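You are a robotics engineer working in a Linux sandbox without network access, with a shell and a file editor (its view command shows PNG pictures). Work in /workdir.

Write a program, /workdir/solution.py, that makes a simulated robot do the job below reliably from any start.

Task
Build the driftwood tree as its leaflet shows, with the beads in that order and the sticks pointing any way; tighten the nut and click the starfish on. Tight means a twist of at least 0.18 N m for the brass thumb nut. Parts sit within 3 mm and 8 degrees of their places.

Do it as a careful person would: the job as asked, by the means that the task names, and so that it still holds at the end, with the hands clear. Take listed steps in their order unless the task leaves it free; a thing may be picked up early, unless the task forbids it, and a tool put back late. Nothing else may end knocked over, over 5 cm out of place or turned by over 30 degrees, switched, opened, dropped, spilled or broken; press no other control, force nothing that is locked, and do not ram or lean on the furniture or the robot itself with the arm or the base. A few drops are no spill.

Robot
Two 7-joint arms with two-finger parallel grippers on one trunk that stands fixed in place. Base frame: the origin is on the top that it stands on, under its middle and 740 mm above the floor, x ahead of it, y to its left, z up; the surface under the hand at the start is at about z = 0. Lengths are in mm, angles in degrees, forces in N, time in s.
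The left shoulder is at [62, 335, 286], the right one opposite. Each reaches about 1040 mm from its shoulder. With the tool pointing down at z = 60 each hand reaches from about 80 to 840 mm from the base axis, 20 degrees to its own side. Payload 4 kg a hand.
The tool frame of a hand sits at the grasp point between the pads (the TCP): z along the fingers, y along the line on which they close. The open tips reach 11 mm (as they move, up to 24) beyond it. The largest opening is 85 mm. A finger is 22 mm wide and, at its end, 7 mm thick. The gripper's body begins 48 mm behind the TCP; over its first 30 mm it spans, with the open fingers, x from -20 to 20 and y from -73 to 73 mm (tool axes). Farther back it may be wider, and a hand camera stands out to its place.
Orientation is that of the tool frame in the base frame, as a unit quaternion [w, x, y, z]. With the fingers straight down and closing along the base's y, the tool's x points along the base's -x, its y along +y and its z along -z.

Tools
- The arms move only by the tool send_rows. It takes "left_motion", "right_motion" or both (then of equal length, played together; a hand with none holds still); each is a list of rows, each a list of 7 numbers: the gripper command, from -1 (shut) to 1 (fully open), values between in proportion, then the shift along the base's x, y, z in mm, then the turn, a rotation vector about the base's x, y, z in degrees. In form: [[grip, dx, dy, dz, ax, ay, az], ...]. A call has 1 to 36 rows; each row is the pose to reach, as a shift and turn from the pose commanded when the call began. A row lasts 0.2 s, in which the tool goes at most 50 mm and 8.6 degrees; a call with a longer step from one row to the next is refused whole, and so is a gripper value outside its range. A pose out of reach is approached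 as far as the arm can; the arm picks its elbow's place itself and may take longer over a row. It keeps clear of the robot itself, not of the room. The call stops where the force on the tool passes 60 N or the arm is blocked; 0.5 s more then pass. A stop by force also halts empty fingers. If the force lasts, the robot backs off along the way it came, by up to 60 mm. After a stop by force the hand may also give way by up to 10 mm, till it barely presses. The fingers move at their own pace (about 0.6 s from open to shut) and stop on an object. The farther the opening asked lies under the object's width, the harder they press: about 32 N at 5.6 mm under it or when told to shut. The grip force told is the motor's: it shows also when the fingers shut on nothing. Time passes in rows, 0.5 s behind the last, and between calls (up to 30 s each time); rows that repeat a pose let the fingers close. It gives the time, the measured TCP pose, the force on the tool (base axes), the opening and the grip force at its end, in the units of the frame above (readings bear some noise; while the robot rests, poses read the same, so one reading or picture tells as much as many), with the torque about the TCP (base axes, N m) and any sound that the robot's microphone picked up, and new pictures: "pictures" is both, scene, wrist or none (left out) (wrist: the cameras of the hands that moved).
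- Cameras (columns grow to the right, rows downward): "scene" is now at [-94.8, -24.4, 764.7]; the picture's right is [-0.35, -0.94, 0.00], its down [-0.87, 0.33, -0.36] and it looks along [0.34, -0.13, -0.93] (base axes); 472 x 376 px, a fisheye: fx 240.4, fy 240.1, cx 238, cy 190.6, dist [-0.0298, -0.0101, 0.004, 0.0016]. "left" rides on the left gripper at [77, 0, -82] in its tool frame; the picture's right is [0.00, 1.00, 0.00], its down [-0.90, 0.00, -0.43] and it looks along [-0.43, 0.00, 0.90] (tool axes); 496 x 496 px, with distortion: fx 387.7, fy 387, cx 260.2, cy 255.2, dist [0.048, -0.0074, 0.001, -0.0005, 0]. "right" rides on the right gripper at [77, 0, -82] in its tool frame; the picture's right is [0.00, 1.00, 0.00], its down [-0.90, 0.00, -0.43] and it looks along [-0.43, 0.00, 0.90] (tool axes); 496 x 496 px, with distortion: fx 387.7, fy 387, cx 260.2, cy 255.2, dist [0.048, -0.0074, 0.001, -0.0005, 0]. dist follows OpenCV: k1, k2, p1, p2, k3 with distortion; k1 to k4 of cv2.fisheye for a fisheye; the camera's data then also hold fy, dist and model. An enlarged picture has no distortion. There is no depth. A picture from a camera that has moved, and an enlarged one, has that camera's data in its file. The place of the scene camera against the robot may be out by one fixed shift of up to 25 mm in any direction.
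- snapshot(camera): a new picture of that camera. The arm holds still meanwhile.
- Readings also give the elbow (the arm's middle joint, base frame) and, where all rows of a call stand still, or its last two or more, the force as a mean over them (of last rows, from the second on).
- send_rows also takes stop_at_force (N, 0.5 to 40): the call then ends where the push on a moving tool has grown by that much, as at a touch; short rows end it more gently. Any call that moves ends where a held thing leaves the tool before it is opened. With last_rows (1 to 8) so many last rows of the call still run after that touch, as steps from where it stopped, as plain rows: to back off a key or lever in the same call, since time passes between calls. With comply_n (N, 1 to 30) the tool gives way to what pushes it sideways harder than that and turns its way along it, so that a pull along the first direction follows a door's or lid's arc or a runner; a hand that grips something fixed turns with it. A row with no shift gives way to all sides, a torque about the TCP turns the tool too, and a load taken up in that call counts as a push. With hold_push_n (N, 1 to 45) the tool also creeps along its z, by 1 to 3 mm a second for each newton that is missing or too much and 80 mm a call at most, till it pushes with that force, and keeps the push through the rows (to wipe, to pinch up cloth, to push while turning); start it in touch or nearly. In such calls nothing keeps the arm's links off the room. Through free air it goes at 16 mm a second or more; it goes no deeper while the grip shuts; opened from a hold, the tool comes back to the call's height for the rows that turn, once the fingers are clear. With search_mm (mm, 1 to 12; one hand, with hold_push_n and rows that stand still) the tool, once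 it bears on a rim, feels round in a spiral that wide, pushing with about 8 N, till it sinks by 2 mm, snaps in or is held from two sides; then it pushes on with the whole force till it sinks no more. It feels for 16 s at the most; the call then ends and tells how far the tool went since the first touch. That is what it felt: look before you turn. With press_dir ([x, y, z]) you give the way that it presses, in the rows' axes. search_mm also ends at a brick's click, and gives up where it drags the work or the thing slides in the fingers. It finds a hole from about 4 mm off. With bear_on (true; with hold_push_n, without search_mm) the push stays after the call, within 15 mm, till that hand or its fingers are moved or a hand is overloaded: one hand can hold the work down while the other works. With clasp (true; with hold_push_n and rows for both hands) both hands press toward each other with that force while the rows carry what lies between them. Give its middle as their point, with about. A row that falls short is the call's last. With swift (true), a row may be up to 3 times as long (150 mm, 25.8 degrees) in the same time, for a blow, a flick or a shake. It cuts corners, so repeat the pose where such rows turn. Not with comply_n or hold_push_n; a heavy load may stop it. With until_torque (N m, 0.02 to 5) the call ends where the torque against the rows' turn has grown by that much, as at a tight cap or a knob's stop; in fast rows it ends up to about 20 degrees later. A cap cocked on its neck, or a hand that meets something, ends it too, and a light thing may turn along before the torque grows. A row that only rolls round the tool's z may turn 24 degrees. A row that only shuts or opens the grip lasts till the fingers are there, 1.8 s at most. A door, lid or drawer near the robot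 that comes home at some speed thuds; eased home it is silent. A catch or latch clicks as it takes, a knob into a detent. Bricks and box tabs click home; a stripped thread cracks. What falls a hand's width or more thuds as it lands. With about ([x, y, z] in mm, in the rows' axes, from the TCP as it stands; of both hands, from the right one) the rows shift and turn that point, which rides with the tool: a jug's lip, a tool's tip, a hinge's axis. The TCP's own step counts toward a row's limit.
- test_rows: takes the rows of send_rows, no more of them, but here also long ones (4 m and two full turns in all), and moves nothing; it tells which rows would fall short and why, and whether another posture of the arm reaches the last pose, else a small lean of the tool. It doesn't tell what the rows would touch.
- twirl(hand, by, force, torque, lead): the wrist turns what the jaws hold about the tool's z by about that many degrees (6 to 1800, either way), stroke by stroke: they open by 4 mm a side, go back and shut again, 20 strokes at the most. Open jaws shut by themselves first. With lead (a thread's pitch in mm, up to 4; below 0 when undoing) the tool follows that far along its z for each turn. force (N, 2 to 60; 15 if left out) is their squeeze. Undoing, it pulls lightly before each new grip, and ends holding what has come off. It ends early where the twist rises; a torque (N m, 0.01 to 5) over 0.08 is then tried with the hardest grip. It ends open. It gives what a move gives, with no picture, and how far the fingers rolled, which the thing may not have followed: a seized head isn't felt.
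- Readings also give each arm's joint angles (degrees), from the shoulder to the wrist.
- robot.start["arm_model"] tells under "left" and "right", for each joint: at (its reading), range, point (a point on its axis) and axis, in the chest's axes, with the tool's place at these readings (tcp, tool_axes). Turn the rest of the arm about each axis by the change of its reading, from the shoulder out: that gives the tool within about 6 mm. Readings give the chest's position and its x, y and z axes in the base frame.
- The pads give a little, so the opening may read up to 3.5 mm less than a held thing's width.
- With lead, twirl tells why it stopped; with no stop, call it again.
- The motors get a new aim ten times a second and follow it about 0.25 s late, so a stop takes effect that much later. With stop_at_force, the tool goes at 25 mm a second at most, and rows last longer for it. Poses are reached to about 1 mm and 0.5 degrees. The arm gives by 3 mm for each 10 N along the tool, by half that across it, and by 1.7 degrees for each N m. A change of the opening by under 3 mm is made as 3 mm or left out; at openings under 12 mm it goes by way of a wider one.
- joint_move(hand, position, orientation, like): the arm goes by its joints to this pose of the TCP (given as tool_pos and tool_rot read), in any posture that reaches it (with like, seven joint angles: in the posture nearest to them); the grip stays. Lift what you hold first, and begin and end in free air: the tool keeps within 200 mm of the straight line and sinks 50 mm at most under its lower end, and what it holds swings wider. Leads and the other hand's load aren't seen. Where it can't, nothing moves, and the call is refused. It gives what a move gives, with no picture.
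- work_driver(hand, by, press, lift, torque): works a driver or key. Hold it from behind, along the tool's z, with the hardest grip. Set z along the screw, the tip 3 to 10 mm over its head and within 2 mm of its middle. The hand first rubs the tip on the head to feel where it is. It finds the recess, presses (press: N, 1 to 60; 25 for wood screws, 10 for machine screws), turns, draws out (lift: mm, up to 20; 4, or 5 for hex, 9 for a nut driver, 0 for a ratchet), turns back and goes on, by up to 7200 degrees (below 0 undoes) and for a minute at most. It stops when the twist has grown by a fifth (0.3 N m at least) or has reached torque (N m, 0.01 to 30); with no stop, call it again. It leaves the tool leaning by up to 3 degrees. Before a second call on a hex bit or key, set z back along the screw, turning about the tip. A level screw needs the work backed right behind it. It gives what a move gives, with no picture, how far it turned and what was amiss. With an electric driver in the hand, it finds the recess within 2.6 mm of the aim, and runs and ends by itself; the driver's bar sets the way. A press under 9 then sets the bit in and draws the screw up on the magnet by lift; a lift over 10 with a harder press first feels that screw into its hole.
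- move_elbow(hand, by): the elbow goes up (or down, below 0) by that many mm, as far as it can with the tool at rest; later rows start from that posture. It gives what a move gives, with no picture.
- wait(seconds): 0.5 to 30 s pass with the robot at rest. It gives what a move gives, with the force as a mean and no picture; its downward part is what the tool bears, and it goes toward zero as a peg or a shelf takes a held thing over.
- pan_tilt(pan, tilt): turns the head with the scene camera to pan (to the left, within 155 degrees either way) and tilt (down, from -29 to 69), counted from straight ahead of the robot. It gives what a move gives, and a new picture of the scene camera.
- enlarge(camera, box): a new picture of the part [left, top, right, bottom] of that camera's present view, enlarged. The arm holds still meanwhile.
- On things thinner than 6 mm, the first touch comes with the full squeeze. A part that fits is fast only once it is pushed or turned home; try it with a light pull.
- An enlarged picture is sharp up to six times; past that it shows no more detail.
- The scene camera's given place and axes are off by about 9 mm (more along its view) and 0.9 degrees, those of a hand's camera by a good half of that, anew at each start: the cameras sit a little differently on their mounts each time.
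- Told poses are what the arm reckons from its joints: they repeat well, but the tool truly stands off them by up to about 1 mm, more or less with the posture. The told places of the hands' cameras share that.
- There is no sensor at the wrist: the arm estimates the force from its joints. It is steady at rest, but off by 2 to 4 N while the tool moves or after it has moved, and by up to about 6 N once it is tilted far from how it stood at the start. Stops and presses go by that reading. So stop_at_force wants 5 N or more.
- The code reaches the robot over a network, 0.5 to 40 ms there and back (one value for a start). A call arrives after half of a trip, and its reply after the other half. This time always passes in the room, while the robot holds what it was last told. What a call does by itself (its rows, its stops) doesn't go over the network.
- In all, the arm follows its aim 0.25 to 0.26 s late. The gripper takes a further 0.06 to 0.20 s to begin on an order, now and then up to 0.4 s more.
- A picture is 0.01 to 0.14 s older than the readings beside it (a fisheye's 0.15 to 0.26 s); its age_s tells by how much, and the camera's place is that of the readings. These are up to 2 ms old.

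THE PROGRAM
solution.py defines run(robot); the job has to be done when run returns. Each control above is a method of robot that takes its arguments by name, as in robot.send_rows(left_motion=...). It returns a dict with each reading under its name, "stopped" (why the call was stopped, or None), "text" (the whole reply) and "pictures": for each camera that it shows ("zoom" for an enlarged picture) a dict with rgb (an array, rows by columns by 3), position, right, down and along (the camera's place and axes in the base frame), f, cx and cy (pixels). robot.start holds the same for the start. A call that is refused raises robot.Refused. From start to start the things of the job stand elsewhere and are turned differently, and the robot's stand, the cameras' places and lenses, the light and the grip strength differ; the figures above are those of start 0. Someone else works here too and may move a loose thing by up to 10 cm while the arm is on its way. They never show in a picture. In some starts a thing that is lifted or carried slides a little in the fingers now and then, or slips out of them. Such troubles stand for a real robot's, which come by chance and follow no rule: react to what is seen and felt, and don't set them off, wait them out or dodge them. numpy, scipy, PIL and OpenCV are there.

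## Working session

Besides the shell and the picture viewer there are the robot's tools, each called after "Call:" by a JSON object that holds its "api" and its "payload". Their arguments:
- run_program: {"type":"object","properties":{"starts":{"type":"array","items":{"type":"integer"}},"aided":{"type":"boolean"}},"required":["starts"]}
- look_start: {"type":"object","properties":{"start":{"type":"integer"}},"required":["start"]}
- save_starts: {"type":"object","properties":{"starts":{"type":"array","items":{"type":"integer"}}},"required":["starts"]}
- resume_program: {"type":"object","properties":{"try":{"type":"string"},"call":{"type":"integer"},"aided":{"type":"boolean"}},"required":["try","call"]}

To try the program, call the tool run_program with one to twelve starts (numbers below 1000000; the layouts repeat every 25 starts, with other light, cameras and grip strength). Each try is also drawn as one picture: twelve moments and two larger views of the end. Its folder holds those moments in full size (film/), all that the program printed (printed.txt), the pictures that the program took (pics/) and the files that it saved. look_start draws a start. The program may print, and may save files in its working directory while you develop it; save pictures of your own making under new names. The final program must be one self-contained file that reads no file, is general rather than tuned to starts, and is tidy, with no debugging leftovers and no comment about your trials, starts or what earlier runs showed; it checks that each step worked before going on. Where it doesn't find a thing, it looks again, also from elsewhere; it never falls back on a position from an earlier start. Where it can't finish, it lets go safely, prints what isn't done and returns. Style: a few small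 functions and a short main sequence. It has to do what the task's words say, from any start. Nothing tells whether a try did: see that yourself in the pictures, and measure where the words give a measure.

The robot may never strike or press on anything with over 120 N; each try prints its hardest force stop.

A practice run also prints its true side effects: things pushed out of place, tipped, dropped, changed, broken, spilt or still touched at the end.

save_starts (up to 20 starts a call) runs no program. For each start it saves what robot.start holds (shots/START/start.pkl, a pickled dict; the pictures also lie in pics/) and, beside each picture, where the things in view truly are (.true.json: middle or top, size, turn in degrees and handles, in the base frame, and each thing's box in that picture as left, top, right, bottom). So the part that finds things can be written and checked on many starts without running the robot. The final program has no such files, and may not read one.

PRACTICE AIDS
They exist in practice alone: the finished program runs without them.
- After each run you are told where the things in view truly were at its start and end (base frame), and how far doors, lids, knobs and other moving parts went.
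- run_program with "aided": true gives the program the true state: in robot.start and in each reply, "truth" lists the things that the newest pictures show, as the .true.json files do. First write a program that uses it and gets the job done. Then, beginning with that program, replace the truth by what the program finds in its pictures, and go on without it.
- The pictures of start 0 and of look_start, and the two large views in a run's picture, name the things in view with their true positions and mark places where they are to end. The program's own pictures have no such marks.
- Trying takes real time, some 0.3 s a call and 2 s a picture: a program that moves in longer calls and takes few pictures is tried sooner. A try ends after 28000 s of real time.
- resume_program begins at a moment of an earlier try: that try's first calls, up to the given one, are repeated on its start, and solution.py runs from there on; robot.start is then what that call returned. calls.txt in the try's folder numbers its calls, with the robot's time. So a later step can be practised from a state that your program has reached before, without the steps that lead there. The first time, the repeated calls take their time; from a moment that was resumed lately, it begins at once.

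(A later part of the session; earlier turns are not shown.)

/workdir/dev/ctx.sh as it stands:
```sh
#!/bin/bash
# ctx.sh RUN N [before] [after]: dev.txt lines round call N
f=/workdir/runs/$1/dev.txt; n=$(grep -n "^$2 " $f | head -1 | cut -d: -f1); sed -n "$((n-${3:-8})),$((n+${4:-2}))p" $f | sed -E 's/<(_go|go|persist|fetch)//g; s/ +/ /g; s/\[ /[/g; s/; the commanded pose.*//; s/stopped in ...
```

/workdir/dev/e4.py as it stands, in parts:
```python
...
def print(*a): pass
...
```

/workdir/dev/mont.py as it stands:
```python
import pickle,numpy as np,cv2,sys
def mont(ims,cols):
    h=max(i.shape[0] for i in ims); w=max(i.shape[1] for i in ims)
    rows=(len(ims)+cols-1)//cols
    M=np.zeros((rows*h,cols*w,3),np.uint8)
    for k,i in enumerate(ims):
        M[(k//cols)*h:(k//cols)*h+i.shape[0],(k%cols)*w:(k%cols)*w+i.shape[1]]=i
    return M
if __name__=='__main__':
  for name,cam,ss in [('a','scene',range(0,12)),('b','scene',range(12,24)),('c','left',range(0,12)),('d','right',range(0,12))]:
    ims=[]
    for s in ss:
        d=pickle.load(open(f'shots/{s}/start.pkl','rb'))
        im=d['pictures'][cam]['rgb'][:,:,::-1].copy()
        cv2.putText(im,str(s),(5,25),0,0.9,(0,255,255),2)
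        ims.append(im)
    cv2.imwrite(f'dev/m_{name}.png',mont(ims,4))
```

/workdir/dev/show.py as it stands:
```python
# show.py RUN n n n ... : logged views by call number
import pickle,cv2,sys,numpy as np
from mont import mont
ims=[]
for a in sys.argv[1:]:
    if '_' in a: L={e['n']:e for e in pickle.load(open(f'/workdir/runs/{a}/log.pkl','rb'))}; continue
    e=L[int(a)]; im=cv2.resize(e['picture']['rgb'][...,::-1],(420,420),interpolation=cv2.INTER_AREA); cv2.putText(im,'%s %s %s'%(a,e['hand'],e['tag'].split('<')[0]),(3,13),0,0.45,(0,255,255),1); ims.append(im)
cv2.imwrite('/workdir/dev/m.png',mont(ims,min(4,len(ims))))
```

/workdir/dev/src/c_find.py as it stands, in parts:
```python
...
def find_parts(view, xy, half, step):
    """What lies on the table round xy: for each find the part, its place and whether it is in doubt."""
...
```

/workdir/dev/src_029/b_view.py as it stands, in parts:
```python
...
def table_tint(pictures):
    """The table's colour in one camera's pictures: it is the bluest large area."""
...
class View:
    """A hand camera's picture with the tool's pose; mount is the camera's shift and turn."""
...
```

Call:
{"api": "run_program", "payload": {"starts": [260,267,262,266,273,256]}}

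```text
start 260: the program ran to its end; ended at 907 s after 451 calls; force stops 0; side effects: none; picture: runs/032_start260/film.png
truly, at the start (base frame, mm): stone foot middle [319.0, -389.0, 114.0], turned -87.0 degrees; longest driftwood stick middle [475.0, -87.0, 8.0], turned 54.0 degrees; green sea glass bead middle [347.0, -601.0, 6.0], turned 132.0 degrees; long driftwood stick middle [143.0, -633.0, 8.0], turned -154.0 degrees; blue sea glass bead middle [460.0, -415.0, 6.0], turned 23.0 degrees; longish driftwood stick middle [256.0, -179.0, 8.0], turned -86.0 degrees; white sea glass bead middle [386.0, -496.0, 6.0], turned -26.0 degrees; brown sea glass bead middle [357.0, -667.0, 6.0], turned 106.0 degrees; short driftwood stick middle [313.0, -151.0, 8.0], turned -84.0 degrees; teal sea glass bead middle [304.0, -519.0, 6.0], turned -13.0 degrees; shortest driftwood stick middle [313.0, -22.0, 8.0], turned 141.0 degrees; brass thumb nut middle [436.0, -335.0, 6.0], turned 60.0 degrees; starfish topper middle [422.0, -248.0, 8.0], turned 86.0 degrees; palm crown middle [445.0, 119.0, 15.0], turned -90.0 degrees; driftwood tree leaflet middle [598.0, -437.0, 133.0], turned -92.0 degrees; palm crown middle [350.0, 119.0, 15.0], turned -90.0 degrees
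truly, at the end (base frame, mm): stone foot middle [319.0, -389.0, 114.0], turned -87.0 degrees; longest driftwood stick middle [320.0, -388.0, 52.0], turned 60.0 degrees; long driftwood stick middle [319.0, -388.0, 80.0], turned -120.0 degrees; longish driftwood stick middle [319.0, -389.0, 108.0], turned -120.0 degrees; shortish driftwood stick middle [318.0, -389.0, 136.0], turned 121.0 degrees; short driftwood stick middle [319.0, -390.0, 164.0], turned -90.0 degrees; shortest driftwood stick middle [319.0, -387.0, 192.0], turned 89.0 degrees; brass thumb nut middle [319.0, -389.0, 205.0], turned -2.0 degrees; starfish topper middle [319.0, -389.0, 247.0], turned -21.0 degrees
334 it is not where it was

start 267: the program ran to its end; ended at 913 s after 459 calls; force stops 0; side effects: none; picture: runs/032_start267/film.png
truly, at the start (base frame, mm): stone foot middle [398.0, -440.0, 114.0], turned 30.0 degrees; longest driftwood stick middle [378.0, -191.0, 8.0], turned 92.0 degrees; green sea glass bead middle [479.0, -245.0, 6.0], turned -21.0 degrees; long driftwood stick middle [191.0, -590.0, 8.0], turned -139.0 degrees; blue sea glass bead middle [353.0, -699.0, 6.0], turned 99.0 degrees; longish driftwood stick middle [147.0, -105.0, 8.0], turned -103.0 degrees; white sea glass bead middle [301.0, -759.0, 6.0], turned -123.0 degrees; shortish driftwood stick middle [203.0, -395.0, 8.0], turned 66.0 degrees; brown sea glass bead middle [148.0, -714.0, 6.0], turned 52.0 degrees; short driftwood stick middle [461.0, -141.0, 8.0], turned -87.0 degrees; teal sea glass bead middle [484.0, -639.0, 6.0], turned 42.0 degrees; shortest driftwood stick middle [162.0, -251.0, 8.0], turned -32.0 degrees; brass thumb nut middle [297.0, -247.0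, 6.0], turned 3.0 degrees; starfish topper middle [380.0, -622.0, 8.0], turned -145.0 degrees; palm trunk middle [260.0, 85.0, 37.0], turned -90.0 degrees; palm crown middle [350.0, 119.0, 15.0], turned -90.0 degrees
truly, at the end (base frame, mm): stone foot middle [398.0, -440.0, 114.0], turned 30.0 degrees; longest driftwood stick middle [398.0, -440.0, 52.0], turned 60.0 degrees; long driftwood stick middle [399.0, -439.0, 80.0], turned -120.0 degrees; longish driftwood stick middle [398.0, -440.0, 108.0], turned -90.0 degrees; shortish driftwood stick middle [398.0, -439.0, 136.0], turned 90.0 degrees; short driftwood stick middle [399.0, -440.0, 164.0], turned -90.0 degrees; shortest driftwood stick middle [398.0, -441.0, 192.0], turned -121.0 degrees; brass thumb nut middle [398.0, -440.0, 205.0], turned -46.0 degrees; starfish topper middle [398.0, -440.0, 247.0], turned 154.0 degrees

start 262: the program ran to its end; ended at 757 s after 378 calls; force stops 0; side effects: none; picture: runs/032_start262/film.png
truly, at the start (base frame, mm): stone foot middle [194.0, -411.0, 114.0], turned -4.0 degrees; longest driftwood stick middle [422.0, -101.0, 8.0], turned 65.0 degrees; green sea glass bead middle [505.0, -619.0, 6.0], turned 164.0 degrees; long driftwood stick middle [151.0, -658.0, 8.0], turned 68.0 degrees; blue sea glass bead middle [486.0, -461.0, 6.0], turned -50.0 degrees; longish driftwood stick middle [231.0, -155.0, 8.0], turned -92.0 degrees; white sea glass bead middle [362.0, -649.0, 6.0], turned 90.0 degrees; shortish driftwood stick middle [377.0, -528.0, 8.0], turned -64.0 degrees; brown sea glass bead middle [304.0, -421.0, 6.0], turned 130.0 degrees; short driftwood stick middle [224.0, -305.0, 8.0], turned 176.0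 degrees; teal sea glass bead middle [584.0, -643.0, 6.0], turned -175.0 degrees; shortest driftwood stick middle [255.0, -3.0, 8.0], turned 52.0 degrees; brass thumb nut middle [424.0, -314.0, 6.0], turned 99.0 degrees; starfish topper middle [400.0, -393.0, 8.0], turned 86.0 degrees; palm crown middle [445.0, 119.0, 15.0], turned -90.0 degrees; palm crown middle [350.0, 119.0, 15.0], turned -90.0 degrees
truly, at the end (base frame, mm): stone foot middle [194.0, -411.0, 114.0], turned -4.0 degrees; longest driftwood stick middle [422.0, -101.0, 8.0], turned 65.0 degrees; green sea glass bead middle [505.0, -619.0, 6.0], turned 164.0 degrees; long driftwood stick middle [151.0, -658.0, 8.0], turned 68.0 degrees; blue sea glass bead middle [486.0, -461.0, 6.0], turned -50.0 degrees; longish driftwood stick middle [231.0, -155.0, 8.0], turned -92.0 degrees; white sea glass bead middle [362.0, -649.0, 6.0], turned 90.0 degrees; shortish driftwood stick middle [377.0, -528.0, 8.0], turned -64.0 degrees; brown sea glass bead middle [304.0, -421.0, 6.0], turned 130.0 degrees; short driftwood stick middle [224.0, -305.0, 8.0], turned 176.0 degrees; teal sea glass bead middle [584.0, -643.0, 6.0], turned -175.0 degrees; shortest driftwood stick middle [255.0, -3.0, 8.0], turned 52.0 degrees; brass thumb nut middle [424.0, -314.0, 6.0], turned 99.0 degrees; starfish topper middle [400.0, -393.0, 8.0], turned 86.0 degrees
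47 the left arm did not get through (out of reach)
94 the left arm did not get through (out of reach)
141 the left arm did not get through (out of reach)
188 the left arm did not get through (out of reach)
235 the left arm did not get through (out of reach)
282 the left arm did not get through (out of reach)
329 the left arm did not get through (out of reach)
376 the left arm did not get through (out of reach)
Stopped: the left arm did not get through (out of reach). Not fitted: longest stick, green bead, long stick, blue bead, longish stick, white bead, shortish stick, brown bead, short stick, teal bead, shortest stick, nut, starfish

start 266: the program ran to its end; ended at 1299 s after 642 calls; force stops 0; side effects: none; picture: runs/032_start266/film.png
truly, at the start (base frame, mm): stone foot middle [195.0, -281.0, 114.0], turned 91.0 degrees; longest driftwood stick middle [307.0, 138.0, 8.0], turned -6.0 degrees; long driftwood stick middle [318.0, -392.0, 8.0], turned 1.0 degrees; blue sea glass bead middle [329.0, -451.0, 6.0], turned -87.0 degrees; longish driftwood stick middle [167.0, -104.0, 8.0], turned -104.0 degrees; white sea glass bead middle [467.0, -305.0, 6.0], turned 121.0 degrees; shortish driftwood stick middle [503.0, -454.0, 8.0], turned 160.0 degrees; brown sea glass bead middle [593.0, -549.0, 6.0], turned -77.0 degrees; short driftwood stick middle [377.0, -154.0, 8.0], turned -24.0 degrees; teal sea glass bead middle [318.0, -224.0, 6.0], turned 162.0 degrees; shortest driftwood stick middle [470.0, -91.0, 8.0], turned -98.0 degrees; brass thumb nut middle [122.0, 49.0, 6.0], turned 161.0 degrees; starfish topper middle [330.0, -13.0, 8.0], turned 154.0 degrees; driftwood tree leaflet middle [641.0, -159.0, 133.0],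 turned -91.0 degrees
truly, at the end (base frame, mm): stone foot middle [195.0, -281.0, 114.0], turned 91.0 degrees; longest driftwood stick middle [195.0, -281.0, 52.0], turned -104.0 degrees; long driftwood stick middle [195.0, -282.0, 80.0], turned 75.0 degrees; longish driftwood stick middle [195.0, -282.0, 108.0], turned -105.0 degrees; shortish driftwood stick middle [195.0, -281.0, 136.0], turned 75.0 degrees; short driftwood stick middle [194.0, -283.0, 164.0], turned -106.0 degrees; shortest driftwood stick middle [194.0, -282.0, 192.0], turned -136.0 degrees; brass thumb nut middle [195.0, -281.0, 205.0], turned 17.0 degrees; starfish topper middle [195.0, -281.0, 247.0], turned -43.0 degrees
56 the left arm did not get through (out of reach)
112 the left arm did not get through (out of reach)
239 it slipped out of the fingers
281 no arm finds a free way there

start 273: the program ran to its end; ended at 974 s after 482 calls; force stops 0; side effects: none; picture: runs/032_start273/film.png
truly, at the start (base frame, mm): stone foot middle [167.0, 106.0, 114.0], turned 6.0 degrees; longest driftwood stick middle [442.0, 348.0, 8.0], turned 83.0 degrees; green sea glass bead middle [290.0, -277.0, 6.0], turned -119.0 degrees; long driftwood stick middle [157.0, -124.0, 8.0], turned -158.0 degrees; longish driftwood stick middle [360.0, 76.0, 8.0], turned 83.0 degrees; white sea glass bead middle [426.0, -75.0, 6.0], turned -104.0 degrees; shortish driftwood stick middle [556.0, -287.0, 8.0], turned 20.0 degrees; brown sea glass bead middle [245.0, -328.0, 6.0], turned 84.0 degrees; short driftwood stick middle [193.0, 259.0, 8.0], turned -12.0 degrees; teal sea glass bead middle [338.0, -316.0, 6.0], turned 68.0 degrees; shortest driftwood stick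 middle [310.0, 325.0, 8.0], turned -13.0 degrees; brass thumb nut middle [281.0, -27.0, 6.0], turned 168.0 degrees; starfish topper middle [325.0, -164.0, 8.0], turned -41.0 degrees; palm crown middle [445.0, 519.0, 15.0], turned -90.0 degrees; palm crown middle [350.0, 519.0, 15.0], turned -90.0 degrees; palm trunk middle [260.0, 485.0, 37.0], turned -90.0 degrees
truly, at the end (base frame, mm): stone foot middle [166.0, 106.0, 114.0], turned 6.0 degrees; longest driftwood stick middle [166.0, 106.0, 52.0], turned -165.0 degrees; long driftwood stick middle [167.0, 106.0, 80.0], turned -165.0 degrees; longish driftwood stick middle [167.0, 106.0, 108.0], turned 15.0 degrees; shortish driftwood stick middle [166.0, 105.0, 136.0], turned 165.0 degrees; short driftwood stick middle [167.0, 106.0, 164.0], turned -30.0 degrees; shortest driftwood stick middle [165.0, 107.0, 192.0], turned 150.0 degrees; brass thumb nut middle [166.0, 106.0, 205.0], turned -172.0 degrees; starfish topper middle [166.0, 106.0, 247.0], turned -116.0 degrees; palm trunk middle [260.0, 545.0, 37.0], turned -90.0 degrees; palm trunk middle [260.0, 485.0, 37.0], turned -90.0 degrees; palm crown middle [350.0, 519.0, 15.0], turned -90.0 degrees

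start 256: the program ran to its end; ended at 1056 s after 533 calls; force stops 0; side effects: none; picture: runs/032_start256/film.png
truly, at the start (base frame, mm): stone foot middle [325.0, -113.0, 114.0], turned -94.0 degrees; longest driftwood stick middle [461.0, 161.0, 8.0], turned -84.0 degrees; long driftwood stick middle [294.0, -337.0, 8.0], turned -112.0 degrees; longish driftwood stick middle [128.0, 133.0, 8.0], turned -119.0 degrees; white sea glass bead middle [431.0, -354.0, 6.0], turned -104.0 degrees; shortish driftwood stick middle [444.0, -51.0, 8.0], turned -77.0 degrees; brown sea glass bead middle [420.0, -411.0, 6.0], turned -72.0 degrees; short driftwood stick middle [312.0, 70.0, 8.0], turned -39.0 degrees; teal sea glass bead middle [459.0, -255.0, 6.0], turned -171.0 degrees; shortest driftwood stick middle [237.0, 249.0, 8.0], turned 107.0 degrees; brass thumb nut middle [503.0, -27.0, 6.0], turned -87.0 degrees; starfish topper middle [199.0, -73.0, 8.0], turned 71.0 degrees; driftwood tree leaflet middle [641.0, -59.0, 133.0], turned -91.0 degrees
truly, at the end (base frame, mm): stone foot middle [325.0, -114.0, 114.0], turned -94.0 degrees; longest driftwood stick middle [325.0, -114.0, 52.0], turned -105.0 degrees; long driftwood stick middle [325.0, -113.0, 80.0], turned -74.0 degrees; longish driftwood stick middle [325.0, -113.0, 108.0], turned 105.0 degrees; shortish driftwood stick middle [326.0, -114.0, 136.0], turned -75.0 degrees; short driftwood stick middle [326.0, -113.0, 164.0], turned 60.0 degrees; shortest driftwood stick middle [325.0, -112.0, 192.0], turned 119.0 degrees; brass thumb nut middle [325.0, -114.0, 205.0], turned -138.0 degrees; starfish topper middle [325.0, -114.0, 247.0], turned -36.0 degrees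; keeper cottage middle [270.0, 535.0, 19.0], turned -90.0 degrees
293 the fingers met something
319 joint_move was refused: it found no way there; nothing moved
```

```bash
cd /workdir; grep -h "mount" runs/032_*/dev.txt | cut -c1-170 | awk '!s[$0]++' | head -40 | grep -v "^ *-\?[0-9]"; W=300 dev/ctx.sh 032_start262 47 5 0;  W=300 dev/ctx.sh 032_start266 56 4 0; W=200 dev/ctx.sh 032_start256 293 7 0;  W=200 dev/ctx.sh 032_start256 319 4 0; W=200 dev/ctx.sh 032_start266 281 4 1;  W=200 dev/ctx.sh 032_start260 333 4 1; cd dev; python3 show.py 032_start260 334 032_start256 289
```

```text
   mount [-3.700e+00  6.000e-01 -9.300e+00  3.000e-01  1.000e-01 -2.000e-01
   mount [-1.800e+00  1.300e+00  6.000e-01 -5.000e-01  2.000e-01  1.000e-01
   mount [-7.000e-01  1.200e+00  2.800e+00 -1.000e-01  1.000e-01  1.000e-01
   mount [ 2.200e+00 -1.200e+00 -2.200e+00  1.000e-01 -2.000e-01  2.000e-01
   mount [ 4.800e+00 -2.200e+00  6.000e-01  0.000e+00  2.000e-01 -2.000e-01
   mount [ 5.100e+00 -2.500e+00  2.000e+00 -1.000e-01  1.000e-01 -3.000e-01
   mount [ 4.700e+00 -2.400e+00  1.600e+00 -1.000e-01  2.000e-01 -2.000e-01
   mount [ 5.400e+00 -2.700e+00  8.000e-01 -2.000e-01  1.000e-01 -1.000e-01
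   mount [ 5.100e+00 -2.800e+00  1.000e+00 -2.000e-01  2.000e-01 -2.000e-01
   mount [ 4.600e+00 -2.400e+00  1.100e+00 -1.000e-01  3.000e-01 -3.000e-01
   mount [ 4.500e+00 -2.200e+00  1.200e+00 -0.000e+00  3.000e-01 -0.000e+00
   mount [ 4.900e+00 -2.000e+00  1.700e+00  0.000e+00  2.000e-01 -1.000e-01
   mount [ 4.600e+00  6.700e+00  5.500e+00 -3.000e-01  0.000e+00  2.000e-01
   mount [ 4.100e+00  6.500e+00  6.100e+00 -3.000e-01  2.000e-01  1.000e-01
   mount [ 4.000e+00  6.900e+00  6.000e+00 -2.000e-01  2.000e-01  1.000e-01
   mount [-9.000e-01  3.000e-01 -1.900e+00  1.000e-01 -3.000e-01  2.000e-01
   mount [ 2.000e-01  1.900e+00 -1.160e+01 -3.000e-01  0.000e+00 -3.000e-01
   mount [-2.000e-01  3.000e+00 -7.300e+00  4.000e-01  7.000e-01 -2.000e-01
   mount [ -4.5   2.2  -9.2  -0.2   0.4  -0.9 167.9 105.9] [-0.   0.   0.   0.  -0.1 -0.3 -0.1  0.2 -0.1 -0.1  0.1 -0.2  0.1  0.5]
   mount [ -3.6  -2.9  -5.3  -0.2   0.    0.3 166.6 106. ] [-0.4  0.  -0.1 -0.   0.1  0.1 -0.  -0.  -0.  -0.   0.2  0.1 -0.1 -0.1]
 stance left cost 2.0 head 240.0 tilt 45 [192.9 -411.6 272. ] [59 45 -19 48 -23 60 57]
42 r move<rise<swing<park [218.8 -404.1 360.5] w 85.1 F [-0.5 0.1 0. ] q [1 -21 15 112 5 88 103] 
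43 r hop<swing<park [329.9 -560.1 459.8] w 85.1 F [-0.3 0.4 -0.9] q [-49 -10 2 93 -12 76 32] 
44 l hop<swing<circle_rod [193.3 -411.6 359.7] w 85.1 F [0.1 1.9 1.2] q [59 45 -20 49 -23 60 57] 
45 l move<circle_rod<calibrate [223.2 -428.5 359.2] w 85.1 F [-0.2 0.7 0.4] q [59 50 -19 38 -22 66 57] 
47 l move<circle_rod<calibrate [171.8 -399.1 281.2] w 85.1 F [-1.2 2.2 1.2] q [56 45 -23 65 -25 44 64] left hand out of reach, approached as far as the arm can: row 4 (row 4: the arm would meet the other arm; short by 10.0 mm and 0.0 degrees)
52 l move<circle_rod<calibrate [222.9 -272.9 271.4] w 85.2 F [0. 0.7 -3.4] q [32 38 -67 104 86 36 -70] 
 stance left cost 7.1 head 195.0 tilt 45 [194.2 -280.6 272. ] [55 56 -17 24 -32 107 92]
54 l move<rise<swing [223.3 -272.8 360.3] w 85.2 F [-1.9 1.1 -3.6] q [28 35 -77 94 69 45 -52] 
55 l hop<swing<circle_rod [194.6 -280.5 360. ] w 85.2 F [-0.1 -0.2 -1.5] q [54 56 -21 26 -29 106 92] 
56 l move<circle_rod<calibrate [199.7 -301.1 359.5] w 85.2 F [0. 0.3 -3.3] q [58 65 -20 5 -29 115 85] left hand out of reach, approached as far as the arm can: row 2 (row 2: joint 4, 6 at its end (1 is at the shoulder); short by 13.0 mm and 0.0 degrees)
284 r hop<swing<pick [308.8 71.8 360. ] w 53.2 F [-0.5 -1.9 1.5] q [57 22 -2 69 1 89 81] 
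285 r set_opening<pick<thread<fit [308.8 71.7 360. ] w 85.3 F [-0.5 -2. 1.3] q [57 22 -2 69 1 89 81] 
286 r move<pick<thread<fit [309.3 71.7 174.4] w 85.3 F [-1.4 -0.8 2. ] q [56 30 -2 93 1 58 80] 
288 r move<pick<thread<fit [312.2 71.6 69.2] w 85.3 F [-0.9 0.2 2. ] q [57 39 -1 99 1 42 81] 
290 r set_opening<pick<thread<fit [312. 71.4 69.7] w 42.4 F [-1.6 -0.1 1.7] q [57 39 -2 99 1 42 81] 
291 r move<pick<thread<fit [311.3 71. 46.7] w 42.4 F [-1.3 -0.4 1.9] q [57 41 -2 100 2 39 80] 
292 r lower<pick<thread<fit [311.1 70.6 35.6] w 42.9 F [-0.2 -2.4 4. ] q [57 43 -2 100 2 37 80] R1 TOUCH
293 r lower<pick<thread<fit [311.6 70.8 35.6] w 42.4 F [0.8 -1.3 3.4] q [56 42 -2 100 2 37 80] R1 TOUCH
 stance right cost 0.2 head 20.0 tilt 25 [380. -560. 450.] [59 -9 101 83 -13 84 63]
317 r hop<swing<tour [379.8 -560.2 449.6] w 58.3 F [1.7 -0.6 0.8] q [52 -10 94 84 -12 84 64] 
 stance right cost 1.9 head 143.7 tilt 50 [261. 90.3 24.8] [6 34 -51 83 -25 77 98]
 SETBACK joint_move was refused: it found no way there; nothing moved
319 hop<swing<pick REFUSED
277 l hop<swing<lay_down [469.7 169.7 359.6] w 26.0 F [-2.5 1.5 -0.9] q [44 19 33 76 -10 88 -27] 
278 l move<lay_down<thread<fit [470.3 170.4 49.3] w 26.0 F [-1.4 1. -1.4] q [37 40 23 107 -24 38 -14] 
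279 l lower<lay_down<thread<fit [470.2 170. 24.6] w 26.0 F [-0.1 2.4 -1.5] q [36 42 22 108 -26 35 -13] 
280 l set_opening<let_go<lay_down<thread [470.2 170. 24.6] w 41.9 F [-0.1 2.4 -1.3] q [36 42 22 108 -26 35 -13] 
281 l move<rise<lay_down<thread [470.2 170.3 360.3] w 41.9 F [-0.9 1. -1.4] q [43 18 32 77 -10 88 -27] 
 stance left cost inf head 195.0 tilt 50 [480.7 172.9 24.8] [-5 65 -81 30 20 138 110]
 top share shortest stick 91.7
 stance right cost 2.0 head 315.0 tilt 0 [434.6 -335.7 27.1] [56 21 79 88 -20 88 -22]
331 r hop<swing<pick [434.4 -335.9 360.3] w 56.9 F [1.1 0.2 0.7] q [56 17 78 89 -17 87 -24] 
332 r set_opening<pick<thread<fit [434.6 -335.6 360.2] w 85.0 F [1. 0.1 1. ] q [56 17 78 89 -17 88 -24] 
333 r move<pick<thread<fit [434.2 -336.2 176.4] w 85.0 F [0.9 1.2 0.1] q [46 29 66 112 -31 59 -10] 
 SETBACK it is not where it was
```

View /workdir/dev/m.png

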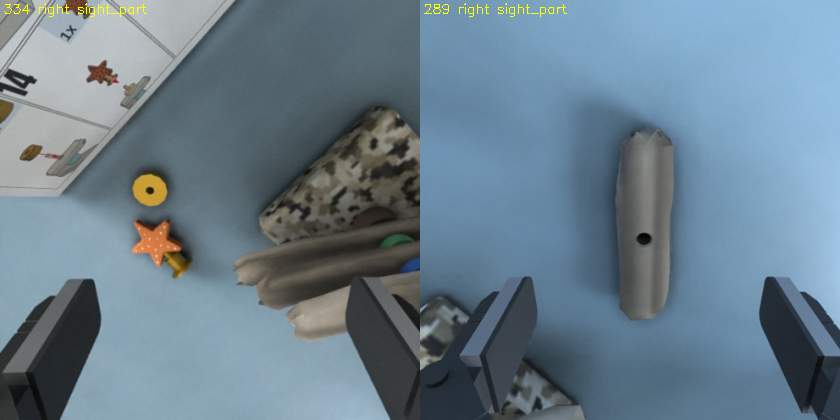

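```bash
cd /workdir && W=200 dev/ctx.sh 032_start266 276 3 0; grep -h "stance" runs/032_start266/dev.txt | awk '$4>2.5' | cut -c1-100; for r in 260 267 266 273 256; do echo $r; grep -h "rod off" runs/032_start$r/dev.txt | awk '{printf "%s,%s ",$3,$4}'; echo;  grep -h "hole off" runs/032_start$r/dev.txt | awk '{printf "%s,%s ",$3,$4}'; echo; grep -E "start_on_rod<|lower<thread|click_on" runs/032_start$r/dev.txt | grep -E "stopped|first touch" | sed -E 's/ q \[.*\] / /' | cut -c1-130; done
```

```text
274 l set_opening<pick<thread<fit [407.7 200.9 24.4] w 26.0 F [-0.6 0.7 -1.9] q [52 44 47 122 -56 38 12] 
275 l move<rise<pick<thread [408.2 201.2 360.3] w 26.0 F [-1.2 0.8 -1.4] q [79 16 78 90 -16 87 -23] 
 stance left cost 20.3 head 375.0 tilt 0.0 [470. 170. 24.8] [45 20 35 76 -11 88 -27]
276 l hop<swing<lay_down [445. 186.5 360.8] w 26.0 F [-1.5 -0.2 -2.1] q [56 16 48 82 -11 87 -26] 
   stance left cost 5.0 head 285.0 tilt 45 [ 194.2 -280.6  272. ] [ 31  36 -81  95  73  50 -57]
   stance left cost 7.1 head 195.0 tilt 45 [ 194.2 -280.6  272. ] [ 55  56 -17  24 -32 107  92]
   stance left cost 6.1 head 285.0 tilt 45 [ 194.1 -280.7  272. ] [ 31  36 -81  95  73  50 -57]
   stance left cost 8.3 head 195.0 tilt 45 [ 194.1 -280.7  272. ] [ 55  56 -17  24 -32 107  92]
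   stance left cost 6.1 head 285.0 tilt 45 [ 194.1 -280.6  272. ] [ 31  36 -81  95  73  50 -57]
   stance left cost 10.0 head 240.0 tilt 45 [ 194.1 -280.6  272. ] [ 60  26   0  79 -46  58  79]
   stance right cost 4.1 head 353.2 tilt 50 [295.8 141.   24.8] [  63   36  -49   78   70  103 -119]
   stance right cost 2.6 head 255.0 tilt 50 [ 196.8 -270.1   68.8] [  99   15   53  107   13  108 -1
   stance left cost 20.3 head 375.0 tilt 0.0 [470.  170.   24.8] [ 45  20  35  76 -11  88 -27]
   stance left cost inf head 195.0 tilt 50 [480.7 172.9  24.8] [ -5  65 -81  30  20 138 110]
   stance right cost 2.9 head 15.0 tilt 50 [459.2 169.2  24.8] [ 69  25   0  85  54  50 -83]
260
0.0,0.3 -1.1,-0.4 0.0,0.2 -1.6,-0.2 -1.3,-1.1 -2.0,-0.4 0.3,-0.4 -0.4,0.5 -1.6,-0.4 -1.7,-0.5 0.0,-0.5 1.2,0.0 0.5,-0.5 
0.1,0.9 3.2,1.1 0.1,1.3 -0.4,-0.4 -0.9,1.7 0.1,-0.4 0.9,-0.3 -2.2,-0.5 0.4,1.2 0.1,-0.6 2.3,-0.5 1.0,-0.4 
324 r lower<start_on_rod<thread<fit<persist t 525.4 [ 319.2 -399.4  253.9] w 26.1 F [ 0.6 -1.9 -0.9] stopped in row 1 (right hand)
437 r lower<start_on_rod<thread<fit<persist t 887.3 [ 323.1 -374.   250.3] w 33.1 F [ 1.   0.  -0.8] stopped in row 1 (right hand)
439 r lower<thread<fit<persist t 889.0 [ 323.2 -373.9  243. ] w 33.1 F [1.5 0.8 0.4] stopped in row 1 (right hand): the force on t
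440 r lower<thread<fit<persist t 890.0 [ 323.1 -373.9  243. ] w 33.1 F [2.5 0.4 0.3] stopped in row 1 (right hand): the force on t
448 r lower<click_on<fit<persist t 900.1 [ 319.5 -389.5  301.4] w 0.0 F [0.7 0.9 0.9] heard: snap | stopped in row 2 (right hand):
449 r lower<click_on<fit<persist t 901.2 [ 319.8 -389.6  301.3] w 0.0 F [0.4 0.5 3.3] stopped in row 1 (right hand): the force on 
267
-2.1,1.1 -0.7,-0.3 0.5,0.6 0.1,-0.5 -0.7,-1.4 0.2,1.9 0.3,-1.0 -0.6,1.0 -0.3,-0.8 -1.9,-0.3 0.2,0.2 0.9,0.2 0.1,-0.7 
-0.5,0.6 -0.3,0.2 0.5,0.2 -0.5,0.0 0.6,0.6 -1.4,-0.1 -0.4,0.7 0.1,-0.2 -0.2,0.4 -1.5,-0.7 -0.8,-0.9 0.5,-0.7 
447 r lower<thread<fit<persist t 894.7 [ 390.4 -453.2  246.2] w 32.8 F [-2.   0.4  2.2] stopped in row 1 (right hand): the force o
448 r lower<thread<fit<persist t 895.7 [ 390.6 -453.3  246.2] w 32.8 F [-0.9  0.7  2.1] stopped in row 1 (right hand): the force o
456 r lower<click_on<fit<persist t 907.1 [ 399.  -439.3  301.3] w 0.0 F [-1.6  0.5  3.9] heard: snap | stopped in row 2 (right han
457 r lower<click_on<fit<persist t 908.4 [ 398.7 -439.2  301.3] w 0.0 F [-1.4  0.8  1.1] stopped in row 1 (right hand): the force 
266
-0.7,-0.2 -0.2,0.1 1.3,-0.9 1.1,0.3 -0.2,-0.3 0.2,0.3 -0.8,-0.2 -1.4,0.5 -0.1,-1.2 -0.1,0.2 -0.1,-0.2 0.1,-0.0 1.1,0.2 
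-0.8,1.0 0.4,1.3 0.9,0.9 -0.8,0.1 -0.8,0.6 -0.7,0.4 -0.4,0.5 -0.5,-0.2 -0.1,0.7 -0.6,0.6 -0.0,0.7 1.3,0.0 
325 r lower<thread<fit<persist t 635.3 [ 198.3 -269.6  102.2] w 26.0 F [-2.2  2.1  2.7] stopped in row 5 (right hand): the force o
326 r lower<thread<fit<persist t 636.4 [ 198.3 -269.6  102.2] w 26.0 F [-1.4  2.2  2.6] stopped in row 1 (right hand): the force o
629 l lower<thread<fit<persist t 1275.9 [ 204.5 -269.6  244. ] w 32.9 F [-0.8  0.8 -2.6] stopped in row 1 (left hand): the force o
630 l lower<thread<fit<persist t 1277.0 [ 204.5 -269.6  243.9] w 32.9 F [-0.9  0.3 -2.3] stopped in row 1 (left hand): the force o
639 r lower<click_on<fit<persist t 1292.4 [ 194.2 -279.7  301.3] w 0.0 F [ 0.4  0.1 -0.6] heard: snap | stopped in row 2 (right ha
640 r lower<click_on<fit<persist t 1293.6 [ 194.5 -279.7  301.1] w 0.0 F [1.2 1.1 1.6] stopped in row 1 (right hand): the force on
273
-2.0,0.0 -0.2,0.0 -0.2,-0.8 0.4,0.7 0.0,0.2 0.2,-0.3 0.6,2.0 0.6,-0.4 -0.1,0.5 0.0,-0.1 0.2,-0.2 0.4,1.0 -0.8,-0.3 
-1.3,-0.5 -0.2,-0.2 -1.2,-0.0 0.6,0.1 1.8,-0.2 0.4,0.1 -0.7,-1.1 -1.4,-1.0 0.1,-1.2 -0.8,-1.6 -0.6,-1.5 0.3,0.8 
87 l lower<thread<fit<persist t 196.4 [180.5 110.4  72. ] w 26.1 F [-2.7 -2.1  3.1] stopped in row 6 (left hand): the force on the
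187 l lower<start_on_rod<thread<fit<persist t 334.0 [177.5 108.7 249.3] w 26.1 F [-2.1 -1.  -0.5] stopped in row 1 (left hand): th
380 r lower<start_on_rod<thread<fit<persist t 623.1 [177.8 100.8 250.6] w 26.1 F [-3.9 -4.1 -0.5] stopped in row 1 (right hand): t
406 l lower<start_on_rod<thread<fit<persist t 659.6 [167.9 106.2 252.2] w 26.5 F [-0.6  0.1  0.8] stopped in row 1 (left hand): th
407 l lower<start_on_rod<thread<fit<persist t 660.5 [168.1 105.9 252. ] w 26.5 F [0.7 0.3 1. ] stopped in row 1 (left hand): the f
408 l start_on_rod<thread<fit<persist t 664.5 [167.6 107.2 231.9] w 26.1 F [0.9 0.3 1.1] | stopped in row 1 (left hand): it sank a
469 r lower<thread<fit<persist t 946.8 [180.6  98.1 246.4] w 32.8 F [-2.3 -3.7  2.7] stopped in row 1 (right hand): the force on t
470 r lower<thread<fit<persist t 947.8 [180.5  98.1 246.5] w 32.8 F [-2.9 -4.4  2.5] stopped in row 1 (right hand): the force on t
479 l lower<click_on<fit<persist t 966.3 [166.6 106.  301.9] w 0.0 F [-1.3 -0.1  1. ] heard: snap | stopped in row 2 (left hand): 
480 l lower<click_on<fit<persist t 967.4 [166.7 105.5 301.9] w 0.0 F [-1.6  0.5  2. ] stopped in row 1 (left hand): the force on t
256
-1.9,1.0 0.6,1.2 -0.5,2.3 -0.2,-0.6 -0.0,0.1 0.0,0.1 0.2,0.5 -0.2,-0.5 -1.6,0.4 -0.3,0.2 -0.7,1.9 1.0,0.3 2.1,0.0 
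-0.8,-0.8 -3.1,-0.6 0.6,0.3 -1.3,0.7 0.4,0.6 -0.2,0.5 -1.3,0.7 0.8,0.5 -1.3,-0.7 -1.4,-0.3 -1.2,0.6 -0.5,0.7 
520 l lower<thread<fit<persist t 1034.7 [ 334.  -100.1  245.4] w 33.2 F [-1.2 -1.8 -2.2] stopped in row 1 (left hand): the force o
521 l lower<thread<fit<persist t 1035.7 [334.4 -99.8 245.3] w 33.2 F [-1.5  1.  -1.7] stopped in row 1 (left hand): the force on t
530 r lower<click_on<fit<persist t 1051.4 [ 326.8 -112.8  301.7] w 0.0 F [-1.6 -1.7  2.4] heard: snap | stopped in row 2 (right ha
531 r lower<click_on<fit<persist t 1052.7 [ 326.7 -113.   301.6] w 0.0 F [-2.1 -0.4  4. ] stopped in row 1 (right hand): the force
```

```bash
cd /workdir && awk '/^59[0-9] /,/^71[5-9] /' runs/031_start226/dev.txt | grep -v -E "tour|park<|<park|cost 0.2 head -?20.0|head -?20.0 tilt 25" | cut -c1-150 | head -30; cat > dev/t_stock.py <<'P'
# t_stock.py RUN n0 n1 : per-view finds of tour views with call number in range
import sys,glob,pickle
exec(''.join(open(f).read() for f in sorted(glob.glob('/workdir/dev/src/[a-y]_*.py'))))
def dbg(*a): pass
L=[e for e in pickle.load(open(f'/workdir/runs/{sys.argv[1]}/log.pkl','rb')) if e['tag'].startswith('tour') and int(sys.argv[2])<=e['n']<=int(sys.argv[3])]
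S={}
for e in L:
    t=table_tint([x['picture'] for x in L if x['hand']==e['hand']])
    v=View(e['picture'],e['pose'],e['opening'],t,e['mount'])
    for part,place,doubt in find_parts(v,v.origin[:2],400,1.25): S.setdefault(part.name,[]).append('%d:%d,%d%s'%(e['n'],*place.xy,'?'*doubt))
for k,v in S.items(): print(k,len(v),' '.join(v[:7]))
P
python3 dev/t_stock.py 031_start226 592 684
```

```text
590 r set_opening<pick<fetch<thread<persist t 1129.8 [165.7 232.9  26.7] w 26.8 F [2.5 0.7 0.5] q [ 52  55 -44  98  66  36 -47] 
   SETBACK it slipped out of the fingers
591 r move<rise<pick<fetch<thread t 1131.8 [166.  232.8 221.2] w 0.0 F [2.1 0.5 1. ] q [ 45  42 -60  86  45  59 -29] stopped in row 8 (right hand): th
592 l set_opening<let_go<recover<persist t 1132.9 [329.8 559.7 459.8] w 70.7 F [-0.3 -0.4  0. ] q [-52 -10   0  93 -13  76  32] 
593 r set_opening<let_go<recover<persist t 1134.0 [166.  232.8 221.1] w 16.1 F [2.  0.5 0.8] q [ 45  42 -60  86  45  59 -29] 
594 r move<rise<recover<persist t 1135.6 [165.7 232.9 360.3] w 16.1 F [ 2.2 -0.4  0.6] q [ 47  36 -64  67  38  79 -20] 
   stance right cost 1.3 head 128.7 tilt 50 [175.6 280.   24.8] [ 59  29   0  79 -53  64  91]
661 r hop<swing<go<_go<pick t 1289.8 [175.8 280.1 360.1] w 16.1 F [2.7 1.3 1. ] q [ 56  29  -3  79 -52  63  91] 
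662 r set_opening<pick<fetch<thread<persist t 1291.1 [175.8 280.1 359.9] w 84.8 F [2.6 1.4 1. ] q [ 56  29  -3  79 -52  63  91] 
663 r move<pick<fetch<thread<persist t 1293.0 [175.2 280.  174.6] w 84.8 F [ 3.3  1.1 -0.5] q [ 52  42  -9  94 -65  46 119] 
665 r move<pick<fetch<thread<persist t 1294.4 [174.4 279.8  69.8] w 84.8 F [ 1.6 -0.2  2.1] q [ 50  54 -13  95 -73  39 135] 
667 r set_opening<pick<fetch<thread<persist t 1295.6 [174.5 279.1  69.9] w 42.4 F [ 1.1 -0.8  0.7] q [ 50  54 -13  95 -73  39 135] 
668 r move<pick<fetch<thread<persist t 1296.3 [174.9 281.2  47.1] w 42.4 F [1.3 1.1 0.7] q [ 50  57 -14  94 -74  38 138] 
669 r lower<pick<fetch<thread<persist t 1297.8 [174.5 281.1  25. ] w 42.4 F [ 1.7 -0.3  0.9] q [ 49  60 -15  94 -75  36 141] 
670 r set_opening<pick<fetch<thread<persist t 1299.1 [174.3 281.   25.2] w 26.5 F [1.1 0.  2. ] q [ 49  60 -15  94 -75  36 141] 
671 r move<rise<pick<fetch<thread t 1302.0 [174.1 280.7 359.8] w 26.0 F [3.  0.2 0.7] q [ 56  29  -4  79 -52  63  91] 
   stance right cost 0.9 head 165.0 tilt 50 [183.5  48.1 180.8] [ 11  33 -52  84 -23  88 107]
672 r hop<swing<go<_go<locate_rod t 1304.3 [367.7 161.8 396.7] w 26.0 F [0.8 1.4 0.4] q [ 24  26 -17  77 -42  69  96] 
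673 r hop<swing<go<_go<locate_rod t 1306.2 [264.8  65.8 367.3] w 26.0 F [ 2.1  1.8 -0.6] q [  8  31 -44  81 -26  83 105] 
674 r hop<swing<go<_go<locate_rod t 1307.3 [183.3  48.3 360.2] w 26.0 F [1.  2.3 0.3] q [ 11  34 -53  84 -21  88 107] 
675 r move<locate_rod<thread<persist t 1308.7 [224.5  64.4 266.8] w 26.0 F [1.9 0.9 0.9] q [ 14  45 -49  84 -15  81 112] 
   hole off -1.0 0.1
678 r move<start_on_rod<thread<persist t 1309.7 [184.2  47.1 271. ] w 26.0 F [ 1.5  1.  -1. ] q [ 11  41 -51  93 -17  76 113] 
679 r move<start_on_rod<thread<persist t 1310.4 [184.5  47.5 256.7] w 26.0 F [0.3 1.1 0.6] q [ 12  42 -51  94 -17  74 114] 
680 r lower<start_on_rod<thread<persist t 1311.4 [184.2  47.8 244.9] w 26.0 F [1.3 2.4 0.3] q [ 12  43 -50  94 -16  73 114] 
681 r lower<thread<persist t 1314.5 [184.3  47.6 181.1] w 26.0 F [0.2 1.7 0.1] q [ 14  49 -47  98 -14  65 118] 
682 r set_opening<let_go<thread<persist t 1315.6 [184.2  47.6 181.1] w 55.9 F [-0.4  1.4  0.3] q [ 14  49 -47  98 -14  65 118] 
683 r move<thread<persist t 1316.3 [203.4  42.2 198. ] w 55.9 F [ 0.9  1.  -0.8] q [ 12  48 -47  95 -14  69 118] 
684 r move<rise<thread<persist t 1318.1 [203.5  42.3 360.2] w 55.9 F [ 1.5 -0.2  1.4] q [ 10  36 -53  81 -20  90 107] 
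   top share short stick 81.9
short stick 7 597:168,288 603:169,290 619:168,289 621:170,287 625:169,290? 641:169,289 647:169,290?
shortest stick 11 597:320,370 599:321,368 603:320,372 605:317,372 619:319,371 621:321,369 625:319,372
starfish 18 597:373,1 599:374,0 601:375,1 603:374,3 608:370,4 610:370,4 614:371,3
nut 12 599:289,-30 601:290,-28 608:285,-23 610:286,-26 621:289,-31 630:286,-24 632:286,-25
```

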